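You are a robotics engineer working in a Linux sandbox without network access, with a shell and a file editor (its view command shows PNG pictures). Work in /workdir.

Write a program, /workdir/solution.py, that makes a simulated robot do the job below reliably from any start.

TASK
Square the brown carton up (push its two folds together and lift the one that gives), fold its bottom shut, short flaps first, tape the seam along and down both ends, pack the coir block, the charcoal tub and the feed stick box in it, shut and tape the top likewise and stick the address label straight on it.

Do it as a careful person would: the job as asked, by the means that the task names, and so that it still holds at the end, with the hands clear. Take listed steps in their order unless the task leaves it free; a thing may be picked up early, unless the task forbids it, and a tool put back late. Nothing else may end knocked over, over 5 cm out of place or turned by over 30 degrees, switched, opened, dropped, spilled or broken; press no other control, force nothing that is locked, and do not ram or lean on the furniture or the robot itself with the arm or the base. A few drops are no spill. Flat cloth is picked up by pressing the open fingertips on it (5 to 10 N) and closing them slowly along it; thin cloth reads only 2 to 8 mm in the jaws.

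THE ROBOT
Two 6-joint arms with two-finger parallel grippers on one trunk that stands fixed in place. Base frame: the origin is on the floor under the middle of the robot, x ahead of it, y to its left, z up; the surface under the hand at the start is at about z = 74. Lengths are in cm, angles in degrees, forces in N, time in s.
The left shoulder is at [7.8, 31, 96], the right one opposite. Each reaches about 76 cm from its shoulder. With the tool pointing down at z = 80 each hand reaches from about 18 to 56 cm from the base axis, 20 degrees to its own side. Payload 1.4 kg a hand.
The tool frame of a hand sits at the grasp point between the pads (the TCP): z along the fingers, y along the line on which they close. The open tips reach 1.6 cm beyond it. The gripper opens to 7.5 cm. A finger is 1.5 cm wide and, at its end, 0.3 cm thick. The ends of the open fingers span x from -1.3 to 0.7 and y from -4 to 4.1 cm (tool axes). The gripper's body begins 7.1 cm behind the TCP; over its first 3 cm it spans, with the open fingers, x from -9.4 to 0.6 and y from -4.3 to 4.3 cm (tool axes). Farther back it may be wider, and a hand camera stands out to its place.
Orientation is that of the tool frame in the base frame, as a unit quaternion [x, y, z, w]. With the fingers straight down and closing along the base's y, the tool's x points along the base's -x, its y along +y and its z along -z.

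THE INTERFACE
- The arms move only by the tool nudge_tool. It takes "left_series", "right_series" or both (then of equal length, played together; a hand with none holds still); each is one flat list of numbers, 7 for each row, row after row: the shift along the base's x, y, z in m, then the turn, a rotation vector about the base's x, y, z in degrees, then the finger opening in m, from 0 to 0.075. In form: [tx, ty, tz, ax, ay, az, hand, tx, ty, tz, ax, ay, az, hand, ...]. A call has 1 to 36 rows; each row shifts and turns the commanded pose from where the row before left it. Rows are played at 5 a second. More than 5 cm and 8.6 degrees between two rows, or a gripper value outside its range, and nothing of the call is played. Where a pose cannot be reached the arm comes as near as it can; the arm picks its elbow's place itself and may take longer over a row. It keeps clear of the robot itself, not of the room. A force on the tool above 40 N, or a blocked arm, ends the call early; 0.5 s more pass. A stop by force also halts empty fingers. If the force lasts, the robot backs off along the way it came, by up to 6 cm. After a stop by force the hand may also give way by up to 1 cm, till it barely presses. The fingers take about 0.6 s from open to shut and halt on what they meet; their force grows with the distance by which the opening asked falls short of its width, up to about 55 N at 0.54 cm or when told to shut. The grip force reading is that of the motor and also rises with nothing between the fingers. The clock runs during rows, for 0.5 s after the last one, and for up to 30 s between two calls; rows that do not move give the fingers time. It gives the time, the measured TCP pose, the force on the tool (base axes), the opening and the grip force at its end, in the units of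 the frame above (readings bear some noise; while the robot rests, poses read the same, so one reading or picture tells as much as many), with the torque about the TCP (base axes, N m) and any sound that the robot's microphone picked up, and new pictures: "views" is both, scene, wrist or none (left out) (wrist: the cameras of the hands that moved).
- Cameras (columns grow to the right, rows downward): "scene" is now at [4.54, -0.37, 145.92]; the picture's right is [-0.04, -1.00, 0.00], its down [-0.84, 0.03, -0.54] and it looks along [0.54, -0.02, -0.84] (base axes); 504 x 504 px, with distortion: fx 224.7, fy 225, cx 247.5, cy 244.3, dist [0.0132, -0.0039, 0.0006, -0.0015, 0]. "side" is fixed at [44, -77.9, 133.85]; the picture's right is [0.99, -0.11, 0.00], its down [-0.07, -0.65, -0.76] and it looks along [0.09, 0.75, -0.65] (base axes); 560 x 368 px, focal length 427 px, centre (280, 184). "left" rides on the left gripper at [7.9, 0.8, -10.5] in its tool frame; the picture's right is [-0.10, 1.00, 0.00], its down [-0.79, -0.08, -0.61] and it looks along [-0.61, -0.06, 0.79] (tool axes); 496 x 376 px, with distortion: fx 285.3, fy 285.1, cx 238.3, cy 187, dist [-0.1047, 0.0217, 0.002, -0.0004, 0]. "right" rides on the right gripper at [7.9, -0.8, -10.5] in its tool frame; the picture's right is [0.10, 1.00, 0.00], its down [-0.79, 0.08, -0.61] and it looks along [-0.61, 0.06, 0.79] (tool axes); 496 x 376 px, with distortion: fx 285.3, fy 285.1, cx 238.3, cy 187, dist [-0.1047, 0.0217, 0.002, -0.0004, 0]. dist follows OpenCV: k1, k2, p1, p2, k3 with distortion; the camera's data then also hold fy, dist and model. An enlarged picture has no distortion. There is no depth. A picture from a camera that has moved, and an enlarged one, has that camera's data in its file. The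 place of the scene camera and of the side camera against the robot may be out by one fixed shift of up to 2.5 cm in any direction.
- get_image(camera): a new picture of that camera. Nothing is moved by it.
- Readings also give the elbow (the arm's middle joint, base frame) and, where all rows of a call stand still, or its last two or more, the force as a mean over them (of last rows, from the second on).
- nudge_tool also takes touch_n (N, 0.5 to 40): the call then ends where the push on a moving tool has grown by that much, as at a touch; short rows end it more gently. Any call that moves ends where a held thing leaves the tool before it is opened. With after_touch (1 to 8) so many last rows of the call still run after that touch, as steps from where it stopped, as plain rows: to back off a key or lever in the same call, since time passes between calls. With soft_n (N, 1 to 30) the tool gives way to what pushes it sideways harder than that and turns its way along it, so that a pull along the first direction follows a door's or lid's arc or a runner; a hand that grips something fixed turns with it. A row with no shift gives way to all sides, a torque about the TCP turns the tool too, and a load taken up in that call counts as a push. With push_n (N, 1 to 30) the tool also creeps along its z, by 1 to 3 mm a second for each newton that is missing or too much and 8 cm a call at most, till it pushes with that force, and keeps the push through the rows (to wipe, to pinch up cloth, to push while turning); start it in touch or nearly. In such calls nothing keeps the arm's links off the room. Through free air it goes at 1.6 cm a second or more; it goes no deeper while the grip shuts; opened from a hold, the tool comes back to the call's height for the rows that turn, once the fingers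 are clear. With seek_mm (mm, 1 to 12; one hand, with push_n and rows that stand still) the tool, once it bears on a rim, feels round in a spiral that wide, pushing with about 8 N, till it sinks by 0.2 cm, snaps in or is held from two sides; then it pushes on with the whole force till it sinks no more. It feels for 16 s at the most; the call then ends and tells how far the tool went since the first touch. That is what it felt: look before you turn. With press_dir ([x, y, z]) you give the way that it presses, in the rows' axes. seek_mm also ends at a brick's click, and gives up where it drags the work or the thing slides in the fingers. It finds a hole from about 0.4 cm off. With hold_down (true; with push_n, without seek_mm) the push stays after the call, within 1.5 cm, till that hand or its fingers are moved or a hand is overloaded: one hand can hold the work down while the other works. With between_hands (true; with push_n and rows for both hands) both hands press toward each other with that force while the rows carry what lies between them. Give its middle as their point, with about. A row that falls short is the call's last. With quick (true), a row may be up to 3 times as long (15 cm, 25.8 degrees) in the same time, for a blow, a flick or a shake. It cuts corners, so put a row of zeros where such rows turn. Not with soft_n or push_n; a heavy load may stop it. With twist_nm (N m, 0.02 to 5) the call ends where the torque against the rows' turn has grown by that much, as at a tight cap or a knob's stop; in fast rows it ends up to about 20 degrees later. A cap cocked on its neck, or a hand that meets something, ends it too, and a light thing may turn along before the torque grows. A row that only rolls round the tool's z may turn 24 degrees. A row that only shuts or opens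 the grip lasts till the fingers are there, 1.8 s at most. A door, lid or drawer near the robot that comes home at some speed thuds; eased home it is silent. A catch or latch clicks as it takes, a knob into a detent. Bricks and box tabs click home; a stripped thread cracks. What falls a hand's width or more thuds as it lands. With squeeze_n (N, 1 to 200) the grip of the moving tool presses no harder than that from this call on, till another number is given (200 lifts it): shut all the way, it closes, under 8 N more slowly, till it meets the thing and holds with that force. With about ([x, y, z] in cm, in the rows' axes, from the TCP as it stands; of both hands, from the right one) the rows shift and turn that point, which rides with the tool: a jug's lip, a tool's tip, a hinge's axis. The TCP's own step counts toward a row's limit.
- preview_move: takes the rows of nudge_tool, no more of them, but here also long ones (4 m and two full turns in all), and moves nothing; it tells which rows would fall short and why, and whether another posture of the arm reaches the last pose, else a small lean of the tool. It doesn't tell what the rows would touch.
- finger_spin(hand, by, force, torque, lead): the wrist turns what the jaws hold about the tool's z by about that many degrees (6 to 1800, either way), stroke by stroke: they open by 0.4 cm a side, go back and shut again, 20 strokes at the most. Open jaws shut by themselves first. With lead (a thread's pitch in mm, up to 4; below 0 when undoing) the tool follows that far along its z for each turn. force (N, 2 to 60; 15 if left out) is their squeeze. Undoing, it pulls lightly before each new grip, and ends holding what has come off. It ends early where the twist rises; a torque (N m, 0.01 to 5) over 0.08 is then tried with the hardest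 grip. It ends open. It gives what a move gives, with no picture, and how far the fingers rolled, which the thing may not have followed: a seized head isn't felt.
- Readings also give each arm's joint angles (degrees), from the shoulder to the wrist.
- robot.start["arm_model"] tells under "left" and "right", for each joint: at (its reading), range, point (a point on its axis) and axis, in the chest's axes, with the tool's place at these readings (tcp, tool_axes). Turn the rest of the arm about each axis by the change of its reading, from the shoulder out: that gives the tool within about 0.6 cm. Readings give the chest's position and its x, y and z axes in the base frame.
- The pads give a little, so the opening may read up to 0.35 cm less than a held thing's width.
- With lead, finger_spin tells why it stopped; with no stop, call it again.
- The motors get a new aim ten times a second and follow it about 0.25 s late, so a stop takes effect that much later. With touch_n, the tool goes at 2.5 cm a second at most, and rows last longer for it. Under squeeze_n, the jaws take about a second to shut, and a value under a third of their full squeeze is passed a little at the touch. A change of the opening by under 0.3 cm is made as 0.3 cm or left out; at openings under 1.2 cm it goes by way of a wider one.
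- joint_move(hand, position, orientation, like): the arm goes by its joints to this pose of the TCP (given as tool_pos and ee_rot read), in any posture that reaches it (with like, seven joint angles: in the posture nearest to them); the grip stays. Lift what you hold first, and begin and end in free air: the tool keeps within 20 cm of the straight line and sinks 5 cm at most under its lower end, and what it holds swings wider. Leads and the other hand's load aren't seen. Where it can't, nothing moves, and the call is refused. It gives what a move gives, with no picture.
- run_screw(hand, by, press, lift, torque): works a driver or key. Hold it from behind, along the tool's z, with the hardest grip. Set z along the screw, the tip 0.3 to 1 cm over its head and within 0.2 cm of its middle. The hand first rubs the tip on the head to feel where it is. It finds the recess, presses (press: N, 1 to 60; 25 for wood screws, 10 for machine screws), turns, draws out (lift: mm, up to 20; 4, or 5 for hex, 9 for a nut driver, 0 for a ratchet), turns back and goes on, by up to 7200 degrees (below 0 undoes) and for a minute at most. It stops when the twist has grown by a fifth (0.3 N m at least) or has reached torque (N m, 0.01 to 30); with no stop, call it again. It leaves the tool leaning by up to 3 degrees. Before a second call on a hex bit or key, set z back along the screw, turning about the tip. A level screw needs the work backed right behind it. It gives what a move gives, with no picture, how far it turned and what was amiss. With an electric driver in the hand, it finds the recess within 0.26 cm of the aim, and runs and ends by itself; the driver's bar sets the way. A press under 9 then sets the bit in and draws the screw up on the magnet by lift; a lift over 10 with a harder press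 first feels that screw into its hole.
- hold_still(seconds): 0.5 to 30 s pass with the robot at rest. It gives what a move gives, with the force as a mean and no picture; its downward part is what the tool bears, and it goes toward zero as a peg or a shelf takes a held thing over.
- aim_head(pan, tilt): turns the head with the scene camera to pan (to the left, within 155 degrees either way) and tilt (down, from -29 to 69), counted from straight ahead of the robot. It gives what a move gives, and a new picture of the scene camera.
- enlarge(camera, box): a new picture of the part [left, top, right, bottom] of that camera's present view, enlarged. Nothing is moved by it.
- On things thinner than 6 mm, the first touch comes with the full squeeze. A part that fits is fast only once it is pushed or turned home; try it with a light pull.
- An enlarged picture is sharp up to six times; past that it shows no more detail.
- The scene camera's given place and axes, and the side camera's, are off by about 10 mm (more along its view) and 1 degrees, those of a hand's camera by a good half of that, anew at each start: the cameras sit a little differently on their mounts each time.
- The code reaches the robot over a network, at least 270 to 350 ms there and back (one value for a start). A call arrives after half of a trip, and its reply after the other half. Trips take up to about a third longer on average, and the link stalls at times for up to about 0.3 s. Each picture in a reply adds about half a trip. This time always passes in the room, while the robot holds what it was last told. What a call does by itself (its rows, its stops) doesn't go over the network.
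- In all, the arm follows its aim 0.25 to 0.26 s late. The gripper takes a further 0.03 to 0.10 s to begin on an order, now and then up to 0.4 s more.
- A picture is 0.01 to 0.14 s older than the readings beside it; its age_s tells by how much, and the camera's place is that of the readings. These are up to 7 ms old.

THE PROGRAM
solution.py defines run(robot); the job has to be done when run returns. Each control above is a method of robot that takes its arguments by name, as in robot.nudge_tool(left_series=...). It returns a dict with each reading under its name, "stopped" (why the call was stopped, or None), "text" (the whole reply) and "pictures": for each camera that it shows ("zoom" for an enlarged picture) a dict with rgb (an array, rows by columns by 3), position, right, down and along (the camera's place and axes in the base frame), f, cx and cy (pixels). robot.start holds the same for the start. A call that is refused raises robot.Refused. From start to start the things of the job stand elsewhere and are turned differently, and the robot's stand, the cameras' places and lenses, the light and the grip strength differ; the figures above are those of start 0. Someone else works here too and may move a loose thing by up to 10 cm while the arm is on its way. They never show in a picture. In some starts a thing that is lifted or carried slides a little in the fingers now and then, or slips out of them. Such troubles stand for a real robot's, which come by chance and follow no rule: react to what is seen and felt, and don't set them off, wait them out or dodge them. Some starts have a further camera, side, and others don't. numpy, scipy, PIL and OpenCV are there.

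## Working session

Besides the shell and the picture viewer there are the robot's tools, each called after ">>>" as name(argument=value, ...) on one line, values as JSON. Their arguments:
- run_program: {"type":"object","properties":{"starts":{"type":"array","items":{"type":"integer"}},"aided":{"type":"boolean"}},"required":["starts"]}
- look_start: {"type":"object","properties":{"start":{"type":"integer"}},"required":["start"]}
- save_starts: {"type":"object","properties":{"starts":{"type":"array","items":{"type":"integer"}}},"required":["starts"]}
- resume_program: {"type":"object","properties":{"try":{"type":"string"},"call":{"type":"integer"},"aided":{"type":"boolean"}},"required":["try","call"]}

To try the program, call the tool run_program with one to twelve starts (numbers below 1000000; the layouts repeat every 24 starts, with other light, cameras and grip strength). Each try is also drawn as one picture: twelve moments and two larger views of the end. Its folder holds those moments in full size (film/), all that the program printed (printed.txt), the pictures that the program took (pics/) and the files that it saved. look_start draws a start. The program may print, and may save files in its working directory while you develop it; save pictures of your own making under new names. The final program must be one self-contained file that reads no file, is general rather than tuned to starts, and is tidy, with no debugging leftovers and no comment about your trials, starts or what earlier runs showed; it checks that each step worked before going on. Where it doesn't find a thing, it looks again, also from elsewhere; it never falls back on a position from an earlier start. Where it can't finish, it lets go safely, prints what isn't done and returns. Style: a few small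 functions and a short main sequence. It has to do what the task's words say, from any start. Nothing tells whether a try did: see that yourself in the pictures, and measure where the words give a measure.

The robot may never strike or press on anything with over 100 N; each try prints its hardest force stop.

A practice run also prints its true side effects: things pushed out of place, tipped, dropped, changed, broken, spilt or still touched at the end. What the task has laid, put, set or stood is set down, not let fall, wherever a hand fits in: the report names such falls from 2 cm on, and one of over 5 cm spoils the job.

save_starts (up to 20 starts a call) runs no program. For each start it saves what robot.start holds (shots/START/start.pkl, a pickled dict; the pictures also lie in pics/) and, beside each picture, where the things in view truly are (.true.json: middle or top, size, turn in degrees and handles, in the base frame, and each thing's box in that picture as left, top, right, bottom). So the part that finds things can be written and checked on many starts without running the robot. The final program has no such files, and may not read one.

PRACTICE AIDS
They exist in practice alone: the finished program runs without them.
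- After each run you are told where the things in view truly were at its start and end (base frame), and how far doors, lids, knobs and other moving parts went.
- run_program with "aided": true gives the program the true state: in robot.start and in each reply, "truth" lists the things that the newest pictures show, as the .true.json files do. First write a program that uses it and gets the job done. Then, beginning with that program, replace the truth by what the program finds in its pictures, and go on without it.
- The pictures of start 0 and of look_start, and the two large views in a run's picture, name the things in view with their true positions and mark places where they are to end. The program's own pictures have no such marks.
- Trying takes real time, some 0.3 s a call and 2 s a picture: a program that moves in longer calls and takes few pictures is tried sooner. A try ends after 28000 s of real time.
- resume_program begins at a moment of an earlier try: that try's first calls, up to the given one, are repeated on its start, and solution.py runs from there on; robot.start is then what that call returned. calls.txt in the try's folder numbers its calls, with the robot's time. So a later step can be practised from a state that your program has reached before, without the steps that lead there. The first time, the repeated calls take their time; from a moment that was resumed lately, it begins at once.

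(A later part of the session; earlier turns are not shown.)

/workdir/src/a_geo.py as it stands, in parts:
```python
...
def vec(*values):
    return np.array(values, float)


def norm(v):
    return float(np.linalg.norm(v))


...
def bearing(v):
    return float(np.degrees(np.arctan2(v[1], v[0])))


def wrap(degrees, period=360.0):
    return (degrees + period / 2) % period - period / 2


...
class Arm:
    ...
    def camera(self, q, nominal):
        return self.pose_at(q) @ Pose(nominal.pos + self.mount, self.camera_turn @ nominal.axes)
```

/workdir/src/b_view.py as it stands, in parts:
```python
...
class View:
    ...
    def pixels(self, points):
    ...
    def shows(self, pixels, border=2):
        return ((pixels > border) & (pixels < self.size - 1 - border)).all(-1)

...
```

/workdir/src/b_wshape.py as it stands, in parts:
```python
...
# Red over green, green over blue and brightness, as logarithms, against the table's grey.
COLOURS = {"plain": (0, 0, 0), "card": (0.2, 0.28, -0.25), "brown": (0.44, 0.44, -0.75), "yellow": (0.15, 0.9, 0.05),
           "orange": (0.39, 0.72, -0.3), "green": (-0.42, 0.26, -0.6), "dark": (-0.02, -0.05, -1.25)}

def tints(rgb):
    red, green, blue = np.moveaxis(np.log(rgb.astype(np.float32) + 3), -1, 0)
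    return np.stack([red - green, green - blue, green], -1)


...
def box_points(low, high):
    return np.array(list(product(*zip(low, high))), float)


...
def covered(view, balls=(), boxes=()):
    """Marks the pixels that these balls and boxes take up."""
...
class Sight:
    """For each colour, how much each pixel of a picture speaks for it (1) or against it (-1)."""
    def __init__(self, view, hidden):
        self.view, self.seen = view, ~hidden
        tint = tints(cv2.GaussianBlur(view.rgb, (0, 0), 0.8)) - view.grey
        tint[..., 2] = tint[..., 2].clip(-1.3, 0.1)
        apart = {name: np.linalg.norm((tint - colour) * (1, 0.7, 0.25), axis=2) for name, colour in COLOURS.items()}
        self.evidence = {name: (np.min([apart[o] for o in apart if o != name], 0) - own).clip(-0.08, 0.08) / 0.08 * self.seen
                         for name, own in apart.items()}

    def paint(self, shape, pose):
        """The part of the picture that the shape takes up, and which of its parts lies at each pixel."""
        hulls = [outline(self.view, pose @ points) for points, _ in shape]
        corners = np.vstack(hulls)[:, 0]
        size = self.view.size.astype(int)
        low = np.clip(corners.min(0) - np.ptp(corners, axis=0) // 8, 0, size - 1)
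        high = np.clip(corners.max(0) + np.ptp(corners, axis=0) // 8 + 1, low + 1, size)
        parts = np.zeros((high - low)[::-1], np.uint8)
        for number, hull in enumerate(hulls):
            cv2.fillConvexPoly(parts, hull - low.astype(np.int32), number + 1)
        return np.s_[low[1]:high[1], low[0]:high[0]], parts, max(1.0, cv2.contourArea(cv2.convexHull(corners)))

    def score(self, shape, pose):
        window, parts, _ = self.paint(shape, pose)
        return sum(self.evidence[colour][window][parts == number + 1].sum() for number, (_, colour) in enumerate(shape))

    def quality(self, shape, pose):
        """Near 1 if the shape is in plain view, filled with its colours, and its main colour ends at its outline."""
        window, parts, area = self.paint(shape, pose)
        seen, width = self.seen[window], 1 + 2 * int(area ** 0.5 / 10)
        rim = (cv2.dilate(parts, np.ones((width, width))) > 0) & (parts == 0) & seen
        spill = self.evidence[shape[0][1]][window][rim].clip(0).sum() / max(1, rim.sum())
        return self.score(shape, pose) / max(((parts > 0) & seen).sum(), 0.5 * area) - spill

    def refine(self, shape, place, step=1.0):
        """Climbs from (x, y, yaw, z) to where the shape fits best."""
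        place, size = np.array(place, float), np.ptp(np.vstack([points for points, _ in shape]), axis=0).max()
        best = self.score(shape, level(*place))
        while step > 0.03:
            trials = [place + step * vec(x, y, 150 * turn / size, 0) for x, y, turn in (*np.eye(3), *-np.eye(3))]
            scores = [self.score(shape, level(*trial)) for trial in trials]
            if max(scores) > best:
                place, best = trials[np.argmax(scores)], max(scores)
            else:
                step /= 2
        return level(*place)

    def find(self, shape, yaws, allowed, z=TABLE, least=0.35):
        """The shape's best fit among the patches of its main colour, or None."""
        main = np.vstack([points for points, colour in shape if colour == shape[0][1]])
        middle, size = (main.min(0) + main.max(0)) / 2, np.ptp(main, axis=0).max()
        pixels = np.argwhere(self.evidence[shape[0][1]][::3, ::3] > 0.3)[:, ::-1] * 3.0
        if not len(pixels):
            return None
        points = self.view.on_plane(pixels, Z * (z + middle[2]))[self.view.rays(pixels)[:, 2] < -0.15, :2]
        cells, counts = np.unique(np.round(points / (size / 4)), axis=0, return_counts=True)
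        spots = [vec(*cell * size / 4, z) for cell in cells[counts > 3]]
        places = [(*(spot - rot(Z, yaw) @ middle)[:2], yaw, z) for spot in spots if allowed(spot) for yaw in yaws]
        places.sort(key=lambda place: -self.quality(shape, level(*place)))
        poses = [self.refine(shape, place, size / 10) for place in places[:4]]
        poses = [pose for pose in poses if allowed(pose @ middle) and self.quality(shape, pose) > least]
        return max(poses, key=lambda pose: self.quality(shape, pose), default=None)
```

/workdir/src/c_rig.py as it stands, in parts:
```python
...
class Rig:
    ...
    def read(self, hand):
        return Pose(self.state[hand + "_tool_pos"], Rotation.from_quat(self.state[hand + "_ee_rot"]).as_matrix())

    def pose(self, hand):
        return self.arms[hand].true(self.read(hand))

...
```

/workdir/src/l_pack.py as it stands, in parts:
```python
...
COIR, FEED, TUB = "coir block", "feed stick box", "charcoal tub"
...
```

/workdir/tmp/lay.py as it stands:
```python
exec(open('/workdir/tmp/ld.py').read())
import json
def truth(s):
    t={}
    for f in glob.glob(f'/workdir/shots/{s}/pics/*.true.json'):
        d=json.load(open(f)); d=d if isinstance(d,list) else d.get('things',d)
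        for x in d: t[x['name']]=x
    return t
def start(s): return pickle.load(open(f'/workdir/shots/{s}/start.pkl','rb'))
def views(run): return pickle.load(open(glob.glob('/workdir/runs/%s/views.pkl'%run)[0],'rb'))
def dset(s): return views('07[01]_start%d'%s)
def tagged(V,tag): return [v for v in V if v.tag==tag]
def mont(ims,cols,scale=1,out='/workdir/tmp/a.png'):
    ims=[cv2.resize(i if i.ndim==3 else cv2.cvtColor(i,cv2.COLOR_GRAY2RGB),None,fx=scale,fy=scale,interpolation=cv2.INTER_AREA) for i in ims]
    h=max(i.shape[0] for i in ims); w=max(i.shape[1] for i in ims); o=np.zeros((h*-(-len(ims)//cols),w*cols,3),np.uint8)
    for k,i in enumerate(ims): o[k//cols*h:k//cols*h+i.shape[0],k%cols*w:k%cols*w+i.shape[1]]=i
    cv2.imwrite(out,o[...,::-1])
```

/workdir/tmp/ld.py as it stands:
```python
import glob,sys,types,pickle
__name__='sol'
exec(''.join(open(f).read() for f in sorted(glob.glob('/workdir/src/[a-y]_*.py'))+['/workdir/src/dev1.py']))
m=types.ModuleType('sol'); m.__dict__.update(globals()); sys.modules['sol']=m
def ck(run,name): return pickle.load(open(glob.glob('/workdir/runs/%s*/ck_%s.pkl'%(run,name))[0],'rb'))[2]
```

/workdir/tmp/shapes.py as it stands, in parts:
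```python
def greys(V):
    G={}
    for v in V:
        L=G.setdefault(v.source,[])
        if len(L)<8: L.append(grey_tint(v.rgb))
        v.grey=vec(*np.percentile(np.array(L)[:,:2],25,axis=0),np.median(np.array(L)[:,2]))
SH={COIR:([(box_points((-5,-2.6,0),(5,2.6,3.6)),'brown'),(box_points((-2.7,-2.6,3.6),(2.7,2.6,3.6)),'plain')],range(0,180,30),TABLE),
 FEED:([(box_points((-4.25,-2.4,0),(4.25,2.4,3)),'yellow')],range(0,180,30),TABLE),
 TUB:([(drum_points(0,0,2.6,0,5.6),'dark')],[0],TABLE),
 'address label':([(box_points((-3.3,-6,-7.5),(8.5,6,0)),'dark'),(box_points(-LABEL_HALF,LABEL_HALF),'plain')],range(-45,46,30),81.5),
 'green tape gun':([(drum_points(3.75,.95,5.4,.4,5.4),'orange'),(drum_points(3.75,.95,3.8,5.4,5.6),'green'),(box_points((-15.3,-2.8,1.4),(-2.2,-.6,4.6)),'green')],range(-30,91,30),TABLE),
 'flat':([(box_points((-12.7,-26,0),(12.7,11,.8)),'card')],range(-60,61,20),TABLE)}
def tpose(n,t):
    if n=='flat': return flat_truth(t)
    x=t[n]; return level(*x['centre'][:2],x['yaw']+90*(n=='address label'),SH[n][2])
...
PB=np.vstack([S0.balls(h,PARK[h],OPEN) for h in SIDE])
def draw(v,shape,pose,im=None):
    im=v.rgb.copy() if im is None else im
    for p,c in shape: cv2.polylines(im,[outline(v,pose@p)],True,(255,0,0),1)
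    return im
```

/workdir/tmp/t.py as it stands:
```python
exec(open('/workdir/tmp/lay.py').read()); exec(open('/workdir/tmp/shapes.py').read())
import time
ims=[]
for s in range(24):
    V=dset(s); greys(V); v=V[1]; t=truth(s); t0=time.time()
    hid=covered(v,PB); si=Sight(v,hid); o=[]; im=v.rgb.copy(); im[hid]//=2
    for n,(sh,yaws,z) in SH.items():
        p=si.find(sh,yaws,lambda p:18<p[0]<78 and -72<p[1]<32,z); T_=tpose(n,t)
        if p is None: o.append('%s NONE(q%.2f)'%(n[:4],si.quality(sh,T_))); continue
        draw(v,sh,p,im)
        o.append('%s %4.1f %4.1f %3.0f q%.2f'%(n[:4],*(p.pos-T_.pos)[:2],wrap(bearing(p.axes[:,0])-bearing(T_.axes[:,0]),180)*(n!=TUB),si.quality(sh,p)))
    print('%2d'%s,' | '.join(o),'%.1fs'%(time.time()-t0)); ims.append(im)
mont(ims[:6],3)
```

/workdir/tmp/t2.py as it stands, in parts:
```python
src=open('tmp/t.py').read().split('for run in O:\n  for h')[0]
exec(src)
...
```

View /workdir/tmp/a.png

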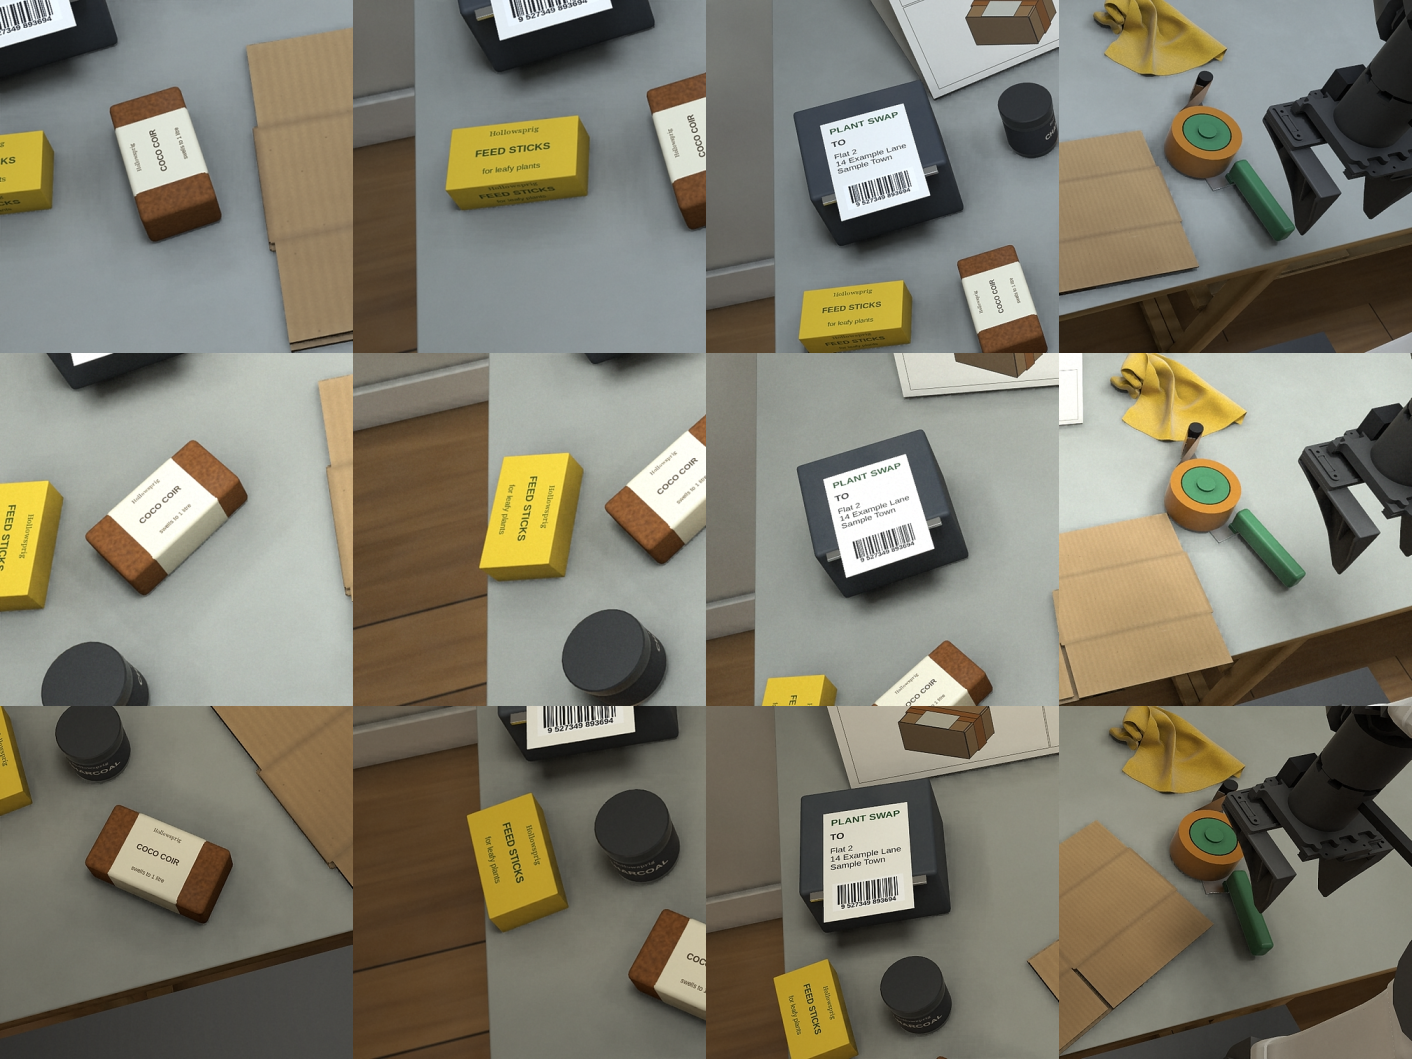

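```bash
cd /workdir; python - <<'E'
import re
p='src/b_wshape.py'; s=open(p).read()
s=s.replace('''        for number, hull in enumerate(hulls):
            cv2.fillConvexPoly(parts, hull - low.astype(np.int32), number + 1)
''','''        for number in np.argsort([-norm(pose @ points.mean(0) - self.view.camera.pos) for points, _ in shape]):
            cv2.fillConvexPoly(parts, hulls[number] - low.astype(np.int32), int(number) + 1)
''')
s=s.replace('''        spots = [vec(*cell * size / 4, z) for cell in cells[counts > 3]]
''','''        cells = np.unique(np.vstack([cells[counts > 3] + step for step in product((-1, 0, 1), repeat=2)]), axis=0)
        spots = [vec(*cell * size / 4, z) for cell in cells]
''')
open(p,'w').write(s)
p='tmp/shapes.py'; s=open(p).read()
s=s.replace("[(box_points((-5,-2.6,0),(5,2.6,3.6)),'brown'),(box_points((-2.7,-2.6,3.6),(2.7,2.6,3.6)),'plain')]","[(box_points((a,-2.6,0),(b,2.6,3.6)),c) for a,b,c in((-5,-2.7,'brown'),(2.7,5,'brown'),(-2.7,2.7,'plain'))]")
open(p,'w').write(s)
p='tmp/t.py'; s=open(p).read()
s=s.replace("t=truth(s);","t=truth(s); [t.update(x.truth) for x in V];")
open(p,'w').write(s)
E
python tmp/t.py
```

```text
 0 coir -0.1 -0.5  -8 q0.51 | feed  0.2  0.5  -4 q0.74 | char  0.1  0.3   0 q0.75 | addr -0.2  0.2   0 q0.76 | gree -0.2  0.3   1 q0.37 | flat  0.2  0.2   0 q0.92 1.5s
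 1 coir  0.2  0.1  -2 q0.60 | feed  1.1  0.3   0 q0.75 | char  0.7  0.5   0 q0.82 | addr  0.6 -0.0   1 q0.71 | gree NONE(q0.30) | flat  0.5  0.0  -1 q0.95 1.7s
 2 coir  0.0  0.0  -4 q0.67 | feed 27.4 -75.5  38 q0.41 | char -0.5 -0.1  -0 q0.81 | addr -0.3 -0.1   3 q0.70 | gree -0.2 -0.1   0 q0.41 | flat -0.1 -0.4   0 q0.95 1.4s
 3 coir -0.4 -0.2   6 q0.60 | feed  0.1  0.1   0 q0.60 | char -0.3 -0.1   0 q0.81 | addr -0.4 -0.1   0 q0.64 | gree  0.2  0.2  -1 q0.41 | flat  0.1 -0.1   1 q0.94 1.6s
 4 coir -0.1 -0.2  -4 q0.61 | feed 30.9 -70.4 -79 q0.54 | char -0.0 -0.0  -0 q0.43 | addr -0.1 -0.3   5 q0.45 | gree  0.1 -0.6  -0 q0.36 | flat  0.1 -0.0   1 q0.94 1.3s
 5 coir  0.1  0.1  -1 q0.58 | feed  0.3  0.1   6 q0.69 | char  0.3  0.1   0 q0.76 | addr NONE(q0.72) | gree NONE(q0.32) | flat  0.4 -0.0  -0 q0.95 1.2s
 6 coir  2.3  0.7   0 q0.60 | feed 30.4 -70.0  -0 q0.47 | char  2.4  1.1   0 q0.78 | addr  2.6  0.8   1 q0.69 | gree NONE(q-0.28) | flat  2.2  0.9   1 q0.94 1.4s
 7 coir -0.1  0.2  -2 q0.68 | feed  0.2  0.3  10 q0.71 | char  0.0  0.3  -0 q0.85 | addr  0.2  0.2   1 q0.66 | gree NONE(q0.11) | flat  0.1 -0.1   1 q0.94 1.4s
 8 coir -0.6  0.6  -2 q0.54 | feed  0.1  1.0   5 q0.72 | char -0.3  1.0  -0 q0.78 | addr -0.1  1.0   0 q0.60 | gree NONE(q-0.06) | flat -0.4  0.3   0 q0.96 1.3s
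 9 coir -6.6 -56.9 -62 q0.44 | feed  0.6  0.4  -1 q0.83 | char  0.4  0.5   0 q0.83 | addr  0.4  0.4  -1 q0.76 | gree -0.2 -0.4  -2 q0.43 | flat  0.1  0.1  -0 q0.96 1.5s
10 coir  0.2  0.0   2 q0.60 | feed  0.2 -0.3   1 q0.75 | char  0.3 -0.1   0 q0.82 | addr  0.1 -0.1   1 q0.65 | gree  0.2  0.5   2 q0.35 | flat  0.7 -0.2  -0 q0.90 1.3s
11 coir  0.0  0.2  -1 q0.61 | feed  0.4 -0.1   4 q0.74 | char -0.1  0.0   0 q0.77 | addr  0.0 -0.3   0 q0.71 | gree NONE(q-0.07) | flat  0.1 -0.4   0 q0.95 1.6s
12 coir -0.1 -0.0  -4 q0.62 | feed -0.1  0.2   5 q0.77 | char -0.1  0.1  -0 q0.79 | addr -0.2  0.3   2 q0.72 | gree -0.1  0.2  -1 q0.41 | flat  0.1  0.1   1 q0.94 1.6s
13 coir  1.1  0.1  -4 q0.61 | feed  0.2 -0.2  -3 q0.75 | char -0.0 -0.0  -0 q0.80 | addr -0.1 -0.4   1 q0.67 | gree -0.2 -0.5  -3 q0.37 | flat  0.7 -0.0  -3 q0.83 1.3s
14 coir  1.2 -0.8  -2 q0.58 | feed  1.6 -0.2   4 q0.75 | char  1.2 -0.4   0 q0.77 | addr  1.4 -0.3   2 q0.77 | gree NONE(q-0.19) | flat  1.5 -0.7   0 q0.96 1.6s
15 coir  0.0  0.0  -6 q0.60 | feed  0.5 -0.1   4 q0.72 | char -0.0  0.1   0 q0.83 | addr -0.0 -0.1   3 q0.74 | gree NONE(q0.32) | flat  0.2  0.0   0 q0.95 1.6s
16 coir  0.5 -1.4  -4 q0.53 | feed  0.9 -1.3   6 q0.65 | char  0.5 -1.2  -0 q0.76 | addr  0.4 -1.4   2 q0.65 | gree NONE(q0.30) | flat  0.7 -1.0   0 q0.86 1.5s
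17 coir -0.1 -0.3  -4 q0.65 | feed  0.0 -0.5  -2 q0.71 | char  0.0  0.0   0 q0.84 | addr -0.1 -0.4  -2 q0.70 | gree NONE(q0.24) | flat -0.2 -0.3   1 q0.78 1.2s
18 coir -0.2 -0.1   2 q0.61 | feed -0.1  0.1  -1 q0.74 | char -0.2  0.3  -0 q0.80 | addr -0.3  0.4  -3 q0.74 | gree  0.0 -0.0  -1 q0.38 | flat  0.1 -0.1   1 q0.96 1.6s
19 coir  0.3 -0.2  -1 q0.60 | feed 21.4 -70.2 -14 q0.44 | char  0.3  0.1   0 q0.81 | addr  0.4 -0.2   0 q0.62 | gree NONE(q0.27) | flat  0.5 -0.1   0 q0.94 1.3s
20 coir  2.2  0.4   3 q0.58 | feed  2.8  0.5   0 q0.70 | char  2.2  0.6  -0 q0.80 | addr  2.6  0.4   1 q0.76 | gree NONE(q-0.21) | flat  2.3  0.0   0 q0.96 1.9s
21 coir -0.2  0.2  -5 q0.61 | feed -0.0  0.7   3 q0.69 | char -0.5  0.9   0 q0.80 | addr -0.2  0.8  -1 q0.71 | gree NONE(q0.03) | flat  0.2  0.1   1 q0.95 1.6s
22 coir  1.3 -0.2   2 q0.50 | feed  0.7 -0.2   0 q0.65 | char  0.2  0.0  -0 q0.81 | addr  0.1 -0.3   2 q0.61 | gree NONE(q0.07) | flat  0.2 -0.4   0 q0.94 1.6s
23 coir -0.2 -0.1  -4 q0.58 | feed -0.2  0.2  -1 q0.75 | char -0.3  0.5   0 q0.76 | addr -0.2  0.4  -3 q0.66 | gree NONE(q0.14) | flat  0.2  0.2   0 q0.95 1.7s
```

View /workdir/tmp/a.png

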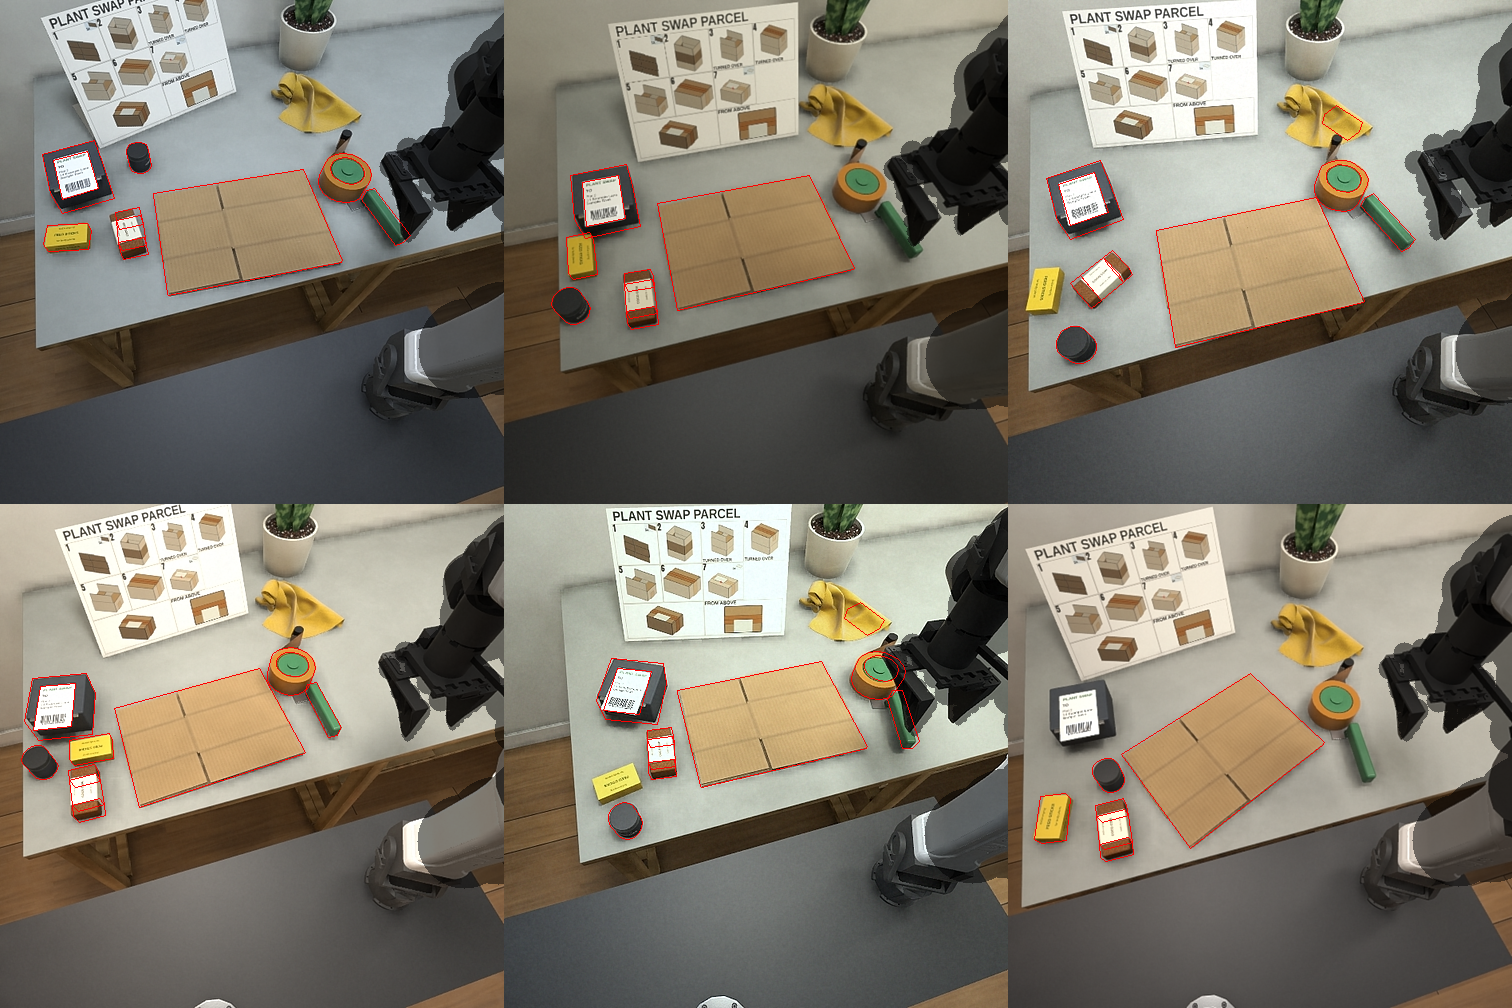

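```bash
cd /workdir; cat > tmp/t1.py <<'E'
exec(open('/workdir/tmp/lay.py').read()); exec(open('/workdir/tmp/shapes.py').read())
PAL=np.array([(200,200,200),(220,170,120),(120,50,20),(255,255,0),(255,120,0),(0,200,0),(20,20,20)],np.uint8)
ims=[]
for s in (5,9,2):
    V=dset(s); greys(V); t=truth(s); [t.update(x.truth) for x in V]
    for n in ('green tape gun',COIR,'address label'):
        v=tagged(V,n)[0]; si=Sight(v,covered(v)); k=np.argmax([si.evidence[c] for c in COLOURS],0)
        ims+= [draw(v,SH[n][0],tpose(n,t)),PAL[k]]
mont(ims,6,.5)
E
python tmp/t1.py
```

```text
(no output)
```

View /workdir/tmp/a.png

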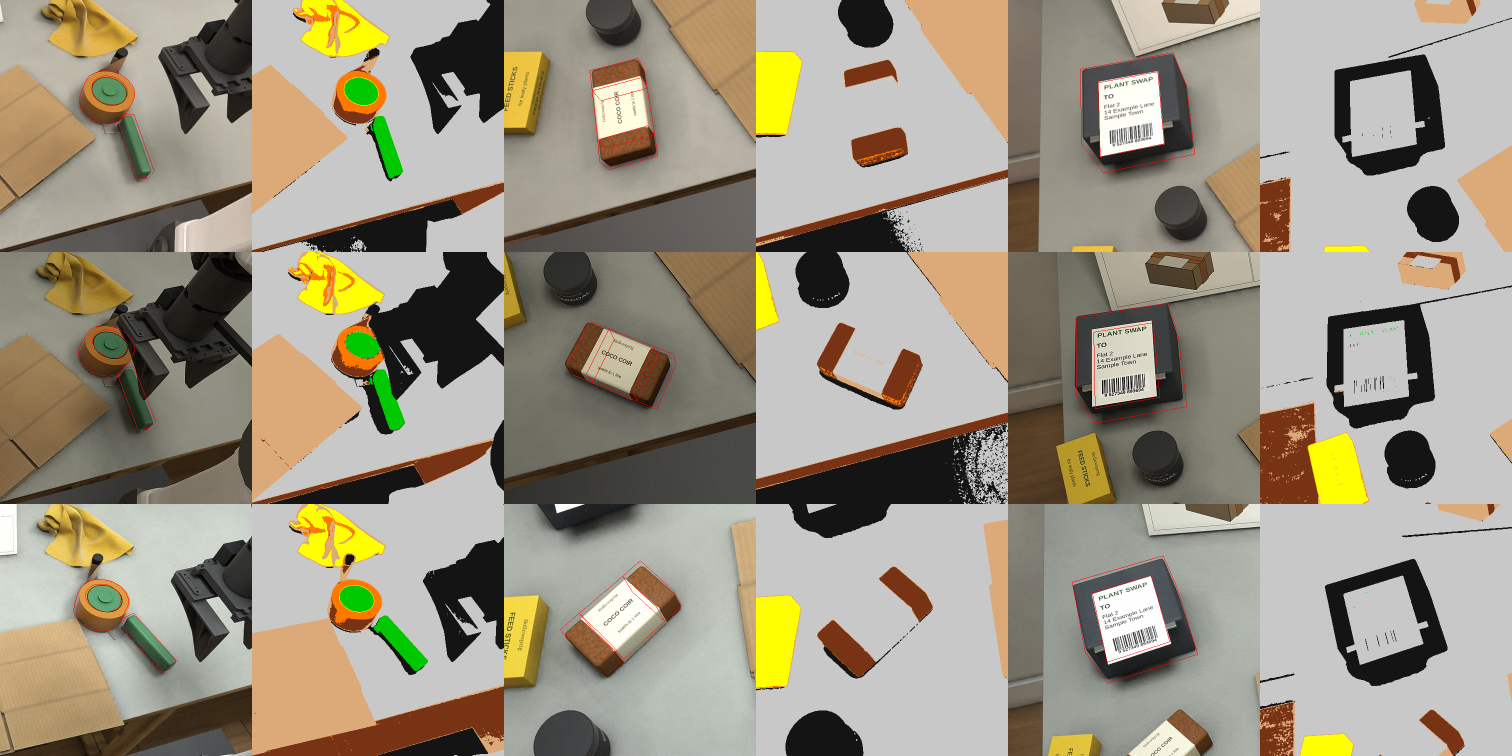

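```bash
cd /workdir; python - <<'E'
p='src/b_wshape.py'; s=open(p).read()
a=s.index('COLOURS = '); b=s.index('\n\n\ndef tints')
s=s[:a]+'''COLOURS = {"plain": [(0, 0, 0), (0, 0, -0.4)], "card": [(0.2, 0.28, -0.1), (0.22, 0.31, -0.7)],
           "rust": [(0.44, 0.44, -0.75), (0.39, 0.72, -0.3)], "yellow": [(0.15, 0.9, 0.05)],
           "green": [(-0.42, 0.26, -0.6)], "dark": [(-0.02, -0.05, -1.05)]}'''+s[b:]
s=s.replace('''        tint[..., 2] = tint[..., 2].clip(-1.3, 0.1)
        apart = {name: np.linalg.norm((tint - colour) * (1, 0.7, 0.25), axis=2) for name, colour in COLOURS.items()}
''','''        tint[..., 2] = tint[..., 2].clip(-1.1, 0.1)
        apart = {name: np.min([np.linalg.norm((tint - shade) * (1, 0.7, 0.3), axis=2) for shade in shades], 0)
                 for name, shades in COLOURS.items()}
''')
s=s.replace('''        poses = [self.refine(shape, place, size / 10) for place in places[:4]]
''','''        poses = []
        while places and len(poses) < 5:
            poses.append(self.refine(shape, places[0], size / 10))
            places = [place for place in places[1:] if norm(place[:2] - poses[-1].pos[:2]) > size / 2
                      or abs(wrap(place[2] - bearing(poses[-1].axes[:, 0]))) > 40 and len(poses) < 2]
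''')
s=s.replace("places = [(*(spot","places = [vec(*(spot")
open(p,'w').write(s)
p='tmp/shapes.py'; s=open(p).read()
s=s.replace("'brown'","'rust'").replace("'orange'","'rust'")
open(p,'w').write(s)
E
cat > tmp/t.py <<'E'
exec(open('/workdir/tmp/lay.py').read()); exec(open('/workdir/tmp/shapes.py').read())
import time
ims=[]; E={n:[] for n in SH}
for s in range(24):
    V=dset(s); greys(V); v=V[1]; t=truth(s); [t.update(x.truth) for x in V]; t0=time.time()
    hid=covered(v,PB); si=Sight(v,hid); o=[]
    for n,(sh,yaws,z) in SH.items():
        p=si.find(sh,yaws,lambda p:18<p[0]<78 and (-72<p[1]<-25 if n[0]=='g' else -30<p[1]<32),z); T_=tpose(n,t)
        if p is None: o.append('%s NONE(q%.2f)         '%(n[:4],si.quality(sh,T_))); continue
        q0=si.quality(sh,p); s2=si
        if tagged(V,n): s2=Sight(tagged(V,n)[0],covered(tagged(V,n)[0],PB)); p=s2.refine(sh,(*p.pos[:2],bearing(p.axes[:,0]),z))
        e=(*(p.pos-T_.pos)[:2],wrap(bearing(p.axes[:,0])-bearing(T_.axes[:,0]),180)*(n!=TUB))
        if s not in(6,14,20): E[n].append(e)
        o.append('%s %4.1f %4.1f %2.0f %.2f %.2f'%(n[:4],*e,q0,s2.quality(sh,p)))
    print('%2d'%s,'|'.join(o))
for n,e in E.items(): print(n,np.median(e,0),np.std(e,0))
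E
python tmp/t.py
```

```text
 0 coir -0.1  0.3  0 0.48 0.81|feed -0.0  0.3  1 0.71 0.89|char  0.0  0.2 -0 0.67 0.87|addr -0.1  0.2  0 0.65 0.77|gree -0.1  0.2  1 0.59 0.72|flat -0.0  0.0  1 0.91 0.94
 1 coir  0.2  0.2  0 0.60 0.81|feed  0.6  0.2 -1 0.72 0.86|char  0.6  0.4  0 0.78 0.82|addr  0.4 -0.0  0 0.69 0.63|gree -0.5  0.2  1 0.58 0.70|flat  0.3  0.0 -0 0.95 0.96
 2 coir -0.2  0.0  0 0.63 0.83|feed -0.3 -0.1  0 0.71 0.83|char -0.5 -0.1 -0 0.81 0.85|addr NONE(q0.49)         |gree -0.2 -0.1  0 0.58 0.70|flat -0.5 -0.3  1 0.91 0.93
 3 coir -0.3 -0.1  0 0.55 0.74|feed -0.1 -0.1  0 0.55 0.62|char -0.4 -0.1  0 0.76 0.88|addr -0.4 -0.1  1 0.50 0.48|gree  0.1  0.2 -1 0.58 0.72|flat  0.1 -0.3  1 0.93 0.94
 4 coir -0.0 -0.2 -0 0.58 0.82|feed -0.1 -0.2  2 0.58 0.79|char NONE(q0.03)         |addr NONE(q0.30)         |gree  0.1 -0.4  1 0.65 0.74|flat  0.1 -0.3  1 0.93 0.95
 5 coir  0.1  0.1 -1 0.58 0.77|feed  0.2 -0.1 -0 0.67 0.83|char  0.0 -0.0 -0 0.66 0.79|addr  0.0  0.0  1 0.63 0.59|gree -0.2  0.2 -2 0.53 0.66|flat  6.2 -13.7 -0 0.94 0.95
 6 coir  2.3  0.7  0 0.60 0.60|feed  2.6  1.0  1 0.78 0.78|char  2.4  1.1  0 0.79 0.79|addr  2.4  0.6 -1 0.58 0.58|gree  2.2  1.3 -0 0.54 0.54|flat  2.0 -0.0  0 0.93 0.96
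 7 coir -0.1  0.1  0 0.66 0.83|feed  0.2  0.0 -0 0.72 0.88|char -0.0  0.2  0 0.80 0.89|addr  0.1  0.1  0 0.56 0.62|gree NONE(q0.31)         |flat  0.2 47.4 55 0.83 0.00
 8 coir -0.6  0.9 -2 0.50 0.82|feed -0.3  1.0  1 0.70 0.89|char -0.3  0.8 -0 0.71 0.88|addr -0.1  0.9  0 0.49 0.73|gree -0.6 -0.6  0 0.40 0.45|flat -0.5  0.1  0 0.90 0.93
 9 coir  0.3  0.4  0 0.65 0.77|feed  0.4  0.4 -0 0.80 0.88|char  0.3  0.4  0 0.83 0.85|addr  0.3  0.3 -1 0.72 0.66|gree -0.2 -0.0 -1 0.72 0.77|flat  6.1 -13.6 -0 0.95 0.96
10 coir  0.2 -0.1  0 0.55 0.81|feed  0.1 -0.2  1 0.72 0.88|char  0.3 -0.1 -0 0.80 0.78|addr -0.1 -0.2  0 0.57 0.59|gree  0.1  0.3  2 0.51 0.66|flat  0.4 -0.2 -1 0.81 0.87
11 coir -0.1 -0.3 -1 0.61 0.81|feed  0.2 -0.3  1 0.73 0.83|char -0.0 -0.0 -0 0.76 0.84|addr -0.1 -0.3 -0 0.63 0.63|gree  1.0 -2.6 34 0.37 0.19|flat  0.1 -0.4  0 0.94 0.96
12 coir -0.2  0.1  1 0.65 0.82|feed -0.1  0.1  1 0.74 0.89|char -0.1  0.2 -0 0.75 0.85|addr -0.2  0.2 -1 0.62 0.62|gree -0.1  0.1  0 0.61 0.73|flat -0.0  0.1  1 0.93 0.95
13 coir  0.3 -0.3 -1 0.61 0.83|feed -0.2 -0.4 -1 0.73 0.88|char -0.2 -0.2 -0 0.75 0.87|addr -0.2 -0.5 -0 0.60 0.63|gree  3.8 -3.4 85 0.67 0.74|flat  0.7 -0.1 -2 0.82 0.83
14 coir  1.2 -0.8 -2 0.60 0.60|feed  1.6 -0.2  4 0.72 0.72|char  1.1 -0.3 -0 0.46 0.46|addr  1.3 -0.5  2 0.70 0.70|gree  1.6 -0.8  2 0.58 0.58|flat  0.5 -0.2  0 0.90 0.90
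15 coir  0.0 -0.1  0 0.59 0.80|feed  0.1 -0.1  3 0.67 0.81|char -0.0 -0.0  0 0.81 0.72|addr -0.0 -0.0  1 0.65 0.55|gree -0.1 -0.1  0 0.57 0.68|flat  0.2 -0.2  1 0.94 0.95
16 coir NONE(q0.20)         |feed  0.4 -1.6  0 0.62 0.80|char  0.6 -1.3  0 0.73 0.83|addr  0.1 -1.5  0 0.55 0.59|gree -0.3 -0.4  1 0.49 0.64|flat  0.5 -1.0  1 0.81 0.84
17 coir -0.1 -0.3 -0 0.63 0.82|feed  0.0 -0.4 -2 0.69 0.79|char -0.0 -0.1  0 0.74 0.70|addr -0.1 -0.4 -0 0.54 0.58|gree -0.6 -0.1  0 0.52 0.62|flat -0.3 -0.3  2 0.77 0.78
18 coir -0.3  0.1  1 0.64 0.81|feed -0.2  0.2 -0 0.71 0.90|char -0.3  0.2 -0 0.79 0.83|addr -0.3  0.3 -1 0.70 0.68|gree  4.8 -2.5 87 0.59 0.74|flat  6.7 -13.3  1 0.95 0.96
19 coir  0.1 -0.3  1 0.58 0.82|feed  0.3 -0.2 -0 0.67 0.89|char  0.2 -0.1  0 0.79 0.84|addr  0.1 -0.3  2 0.49 0.49|gree  0.1 -0.1  0 0.57 0.70|flat  0.3 -0.0  0 0.94 0.95
20 coir  2.2  0.4  3 0.59 0.59|feed  2.8  0.5  0 0.63 0.63|char  2.2  0.6 -0 0.81 0.81|addr  2.6  0.2  1 0.67 0.67|gree  2.4 -0.1  1 0.59 0.59|flat  1.6  0.2  0 0.91 0.92
21 coir -0.4  0.6 -0 0.58 0.83|feed -0.1  0.6 -0 0.65 0.74|char -0.5  0.8  0 0.81 0.85|addr -0.3  0.7  1 0.61 0.56|gree -0.0  0.5 -17 0.61 0.74|flat -23.4 45.3 -86 0.75 0.00
22 coir  0.3 -0.3  2 0.55 0.78|feed  0.3 -0.4 -2 0.61 0.81|char  0.2 -0.1  0 0.77 0.76|addr  0.2 -0.3  1 0.46 0.47|gree  2.6 -2.2 55 0.46 0.66|flat  0.1 -0.2  0 0.91 0.93
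23 coir -0.2  0.1 -1 0.51 0.80|feed  0.0  0.2 -1 0.72 0.87|char -0.3  0.3 -0 0.77 0.82|addr -0.1  0.2 -1 0.58 0.68|gree  0.0 -0.1 -1 0.54 0.54|flat -23.2 45.3 87 0.75 0.00
coir block [-0.1   0.04  0.12] [0.26 0.3  0.78]
feed stick box [ 0.03 -0.08 -0.01] [0.24 0.49 1.14]
charcoal tub [-0.02 -0.    0.  ] [0.31 0.42 0.  ]
address label [-0.07 -0.03  0.24] [0.21 0.48 0.76]
green tape gun [-0.03 -0.08  0.39] [ 1.44  1.1  28.52]
flat [ 0.14 -0.21  0.57] [ 7.48 17.56 29.21]
```

```bash
cd /workdir; python - <<'E'
p='src/b_wshape.py'; s=open(p).read()
s=s.replace('[(0, 0, 0), (0, 0, -0.4)]','[(0, 0, 0), (0, 0, -0.25)]').replace('[(-0.02, -0.05, -1.05)]','[(-0.02, -0.05, -0.8)]').replace("clip(-1.1, 0.1)","clip(-0.85, 0.1)")
s=s.replace(", parts, max(1.0, cv2.contourArea(cv2.convexHull(corners)))",", parts")
s=s.replace("window, parts, _ = self.paint","window, parts = self.paint")
a=s.index('        window, parts, area = self.paint'); b=s.index('    def refine')
s=s[:a]+'''        window, parts = self.paint(shape, pose)
        shown = self.view.shows(self.view.pixels(pose @ np.vstack([points for points, _ in shape]))).mean()
        seen, area = self.seen[window], 1 + np.count_nonzero(parts) / max(shown, 0.1)
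        rim = (cv2.dilate(parts, np.ones((1 + 2 * int(area ** 0.5 / 10),) * 2)) > 0) & (parts == 0) & seen
        spill = self.evidence[shape[0][1]][window][rim].clip(0).sum() / max(1, rim.sum())
        return 2 * self.score(shape, pose) / (np.count_nonzero(parts * seen) + area) - spill

'''+s[b:]
s=s.replace("poses = [pose for pose in poses if allowed(pose @ middle) and self.quality(shape, pose) > least]",
"""poses = [pose for pose in poses if allowed(pose @ middle) and self.quality(shape, pose) > least
                 and (len(yaws) == 1 or abs(wrap(bearing(pose.axes[:, 0]) - np.array(yaws))).min() < 30)]""")
open(p,'w').write(s)
p='tmp/t.py'; s=open(p).read()
s=s.replace("else -30<p[1]<32)","else -40<p[1]<5 if n=='flat' else -30<p[1]<32)")
open(p,'w').write(s)
E
python tmp/t.py
```

```text
 0 coir -0.2  0.1 -0 0.48 0.82|feed -0.0  0.3  1 0.71 0.89|char  0.1  0.3 -0 0.81 0.90|addr -0.1  0.2  0 0.78 0.80|gree -0.1  0.2  1 0.58 0.71|flat -0.0  0.1  1 0.90 0.94
 1 coir  0.3  0.2 -1 0.59 0.81|feed  0.6  0.2 -1 0.73 0.87|char  0.5  0.3  0 0.79 0.83|addr  0.5  0.0 -0 0.72 0.78|gree -0.5  0.2  1 0.56 0.68|flat  0.2  0.0 -1 0.95 0.96
 2 coir -0.2  0.0  0 0.63 0.83|feed -0.3 -0.1  0 0.72 0.83|char -0.5 -0.1 -0 0.82 0.85|addr -0.4 -0.1  1 0.78 0.83|gree -0.2 -0.1  0 0.58 0.70|flat -0.5 -0.3  1 0.89 0.92
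 3 coir -0.3  0.0  0 0.55 0.75|feed -0.1 -0.1  0 0.56 0.64|char -0.5 -0.2  0 0.83 0.87|addr -0.4 -0.1  1 0.72 0.72|gree  0.1  0.2 -1 0.58 0.72|flat  0.1 -0.3  1 0.93 0.94
 4 coir -0.2 -0.2 -0 0.58 0.81|feed -0.1 -0.2  2 0.58 0.80|char -0.2 -0.2 -0 0.82 0.77|addr -0.1 -0.1  1 0.63 0.73|gree  0.1 -0.4  1 0.58 0.66|flat  0.1 -0.3  1 0.94 0.95
 5 coir  0.1  0.1 -1 0.58 0.78|feed  0.2 -0.1 -0 0.67 0.84|char  0.0  0.0  0 0.82 0.90|addr -0.0  0.0 -0 0.77 0.78|gree -0.2  0.2 -2 0.53 0.66|flat  0.3 -0.1  0 0.94 0.95
 6 coir  2.3  0.6  2 0.60 0.60|feed  2.6  1.0  1 0.78 0.78|char  2.4  1.0  0 0.76 0.76|addr  2.7  0.7  2 0.73 0.73|gree  1.9  1.6  1 0.53 0.53|flat  2.0 -0.0  0 0.93 0.96
 7 coir -0.1  0.1  0 0.65 0.83|feed  0.2  0.0 -0 0.72 0.88|char -0.1  0.2  0 0.85 0.86|addr  0.1  0.1 -0 0.71 0.73|gree NONE(q0.27)         |flat  0.0 -0.2  1 0.92 0.94
 8 coir -0.6  0.9 -2 0.50 0.82|feed -0.3  1.0  1 0.70 0.89|char -0.3  0.8  0 0.81 0.88|addr -0.0  0.9 -1 0.71 0.74|gree NONE(q0.20)         |flat -0.5  0.2  0 0.87 0.92
 9 coir  0.5  0.2 -4 0.62 0.73|feed  0.4  0.4 -0 0.80 0.88|char  0.3  0.4 -0 0.81 0.85|addr  0.3  0.3 -1 0.77 0.77|gree -0.2 -0.1 -1 0.66 0.72|flat  0.1  0.1 -0 0.94 0.96
10 coir  0.2 -0.1  0 0.55 0.81|feed  0.1 -0.2  1 0.72 0.88|char  0.3 -0.1  0 0.81 0.85|addr -0.1 -0.2 -1 0.71 0.71|gree  0.1  0.3  2 0.51 0.66|flat  0.4 -0.2 -1 0.77 0.84
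11 coir -0.1 -0.3 -1 0.60 0.81|feed  0.2 -0.3  1 0.73 0.83|char -0.2 -0.0  0 0.79 0.79|addr -0.1 -0.3  0 0.75 0.76|gree NONE(q0.21)         |flat  0.1 -0.3  0 0.94 0.96
12 coir -0.2  0.1 -1 0.63 0.82|feed -0.1  0.1  1 0.74 0.89|char -0.1  0.1 -0 0.78 0.86|addr -0.2  0.1  0 0.73 0.75|gree -0.1  0.1  0 0.62 0.74|flat -0.2  0.1  1 0.93 0.95
13 coir  0.5 -0.0  2 0.60 0.75|feed -0.2 -0.4 -1 0.73 0.88|char -0.2 -0.2 -0 0.83 0.88|addr -0.2 -0.4 -0 0.71 0.73|gree -0.4 -0.2 -2 0.56 0.63|flat  0.7 -0.1 -2 0.82 0.83
14 coir  1.3 -0.5  1 0.61 0.61|feed  1.6 -0.2  4 0.73 0.73|char  1.1 -0.4 -0 0.81 0.81|addr  1.6 -0.4  1 0.78 0.78|gree  1.6 -0.8  2 0.51 0.51|flat  0.5 -0.2  0 0.89 0.88
15 coir  0.0 -0.1  0 0.59 0.80|feed  0.1 -0.1 -0 0.67 0.82|char -0.1 -0.1  0 0.81 0.85|addr -0.0 -0.1  1 0.76 0.76|gree -0.1 -0.1  0 0.57 0.68|flat  0.2 -0.2  0 0.94 0.96
16 coir NONE(q0.20)         |feed  0.4 -1.6  0 0.62 0.80|char  0.5 -1.3 -0 0.73 0.82|addr  0.1 -1.5  0 0.71 0.75|gree -0.3 -0.4  1 0.48 0.63|flat  0.7 -1.1  0 0.81 0.84
17 coir -0.1 -0.3 -0 0.63 0.82|feed  0.0 -0.4 -2 0.69 0.79|char -0.0 -0.1  0 0.86 0.88|addr -0.1 -0.4 -1 0.77 0.82|gree -0.6 -0.1  0 0.53 0.62|flat -0.3 -0.4  1 0.77 0.78
18 coir -0.3  0.1  1 0.63 0.81|feed -0.2  0.1  0 0.72 0.91|char -0.3  0.2  0 0.82 0.86|addr -0.2  0.3 -0 0.72 0.77|gree  0.0 -0.1  0 0.55 0.69|flat  0.0 -0.1  1 0.95 0.96
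19 coir  0.1 -0.3  1 0.58 0.82|feed  0.3 -0.2 -0 0.67 0.89|char  0.1 -0.2  0 0.83 0.85|addr  0.2 -0.2  1 0.71 0.74|gree  0.1 -0.1  0 0.53 0.65|flat  0.2 -0.1  1 0.93 0.95
20 coir  2.2  0.4  3 0.59 0.59|feed  2.8  0.5  0 0.66 0.66|char  2.2  0.6 -0 0.79 0.79|addr  2.6  0.5  1 0.81 0.81|gree  2.4 -0.1  1 0.59 0.59|flat  1.6  0.0  0 0.90 0.91
21 coir -0.4  0.6 -1 0.58 0.83|feed -0.2  0.6 -0 0.65 0.77|char -0.5  0.8  0 0.78 0.79|addr -0.3  0.7 -0 0.73 0.77|gree  0.8 -1.8 19 0.46 0.56|flat -0.1 -0.1  1 0.94 0.95
22 coir  0.4 -0.3  2 0.48 0.73|feed  0.2 -0.3 -0 0.61 0.81|char  0.1 -0.2 -0 0.82 0.83|addr  0.1 -0.3  1 0.70 0.75|gree  2.6 -2.2 55 0.36 0.51|flat -0.0 -0.3  1 0.90 0.92
23 coir -0.2  0.1 -1 0.51 0.80|feed -0.1  0.2 -1 0.72 0.86|char -0.3  0.3  0 0.74 0.79|addr -0.2  0.2 -1 0.70 0.71|gree  0.0 -0.1 -1 0.42 0.42|flat  0.2 -0.1  0 0.96 0.96
coir block [-0.12  0.04 -0.19] [0.3  0.29 1.25]
feed stick box [ 0.03 -0.08 -0.01] [0.24 0.48 0.82]
charcoal tub [-0.08 -0.    0.  ] [0.29 0.42 0.  ]
address label [-0.06 -0.06 -0.02] [0.22 0.45 0.59]
green tape gun [-0.09 -0.08  0.37] [ 0.69  0.64 13.19]
flat [ 0.11 -0.14  0.62] [0.3  0.26 0.81]
```

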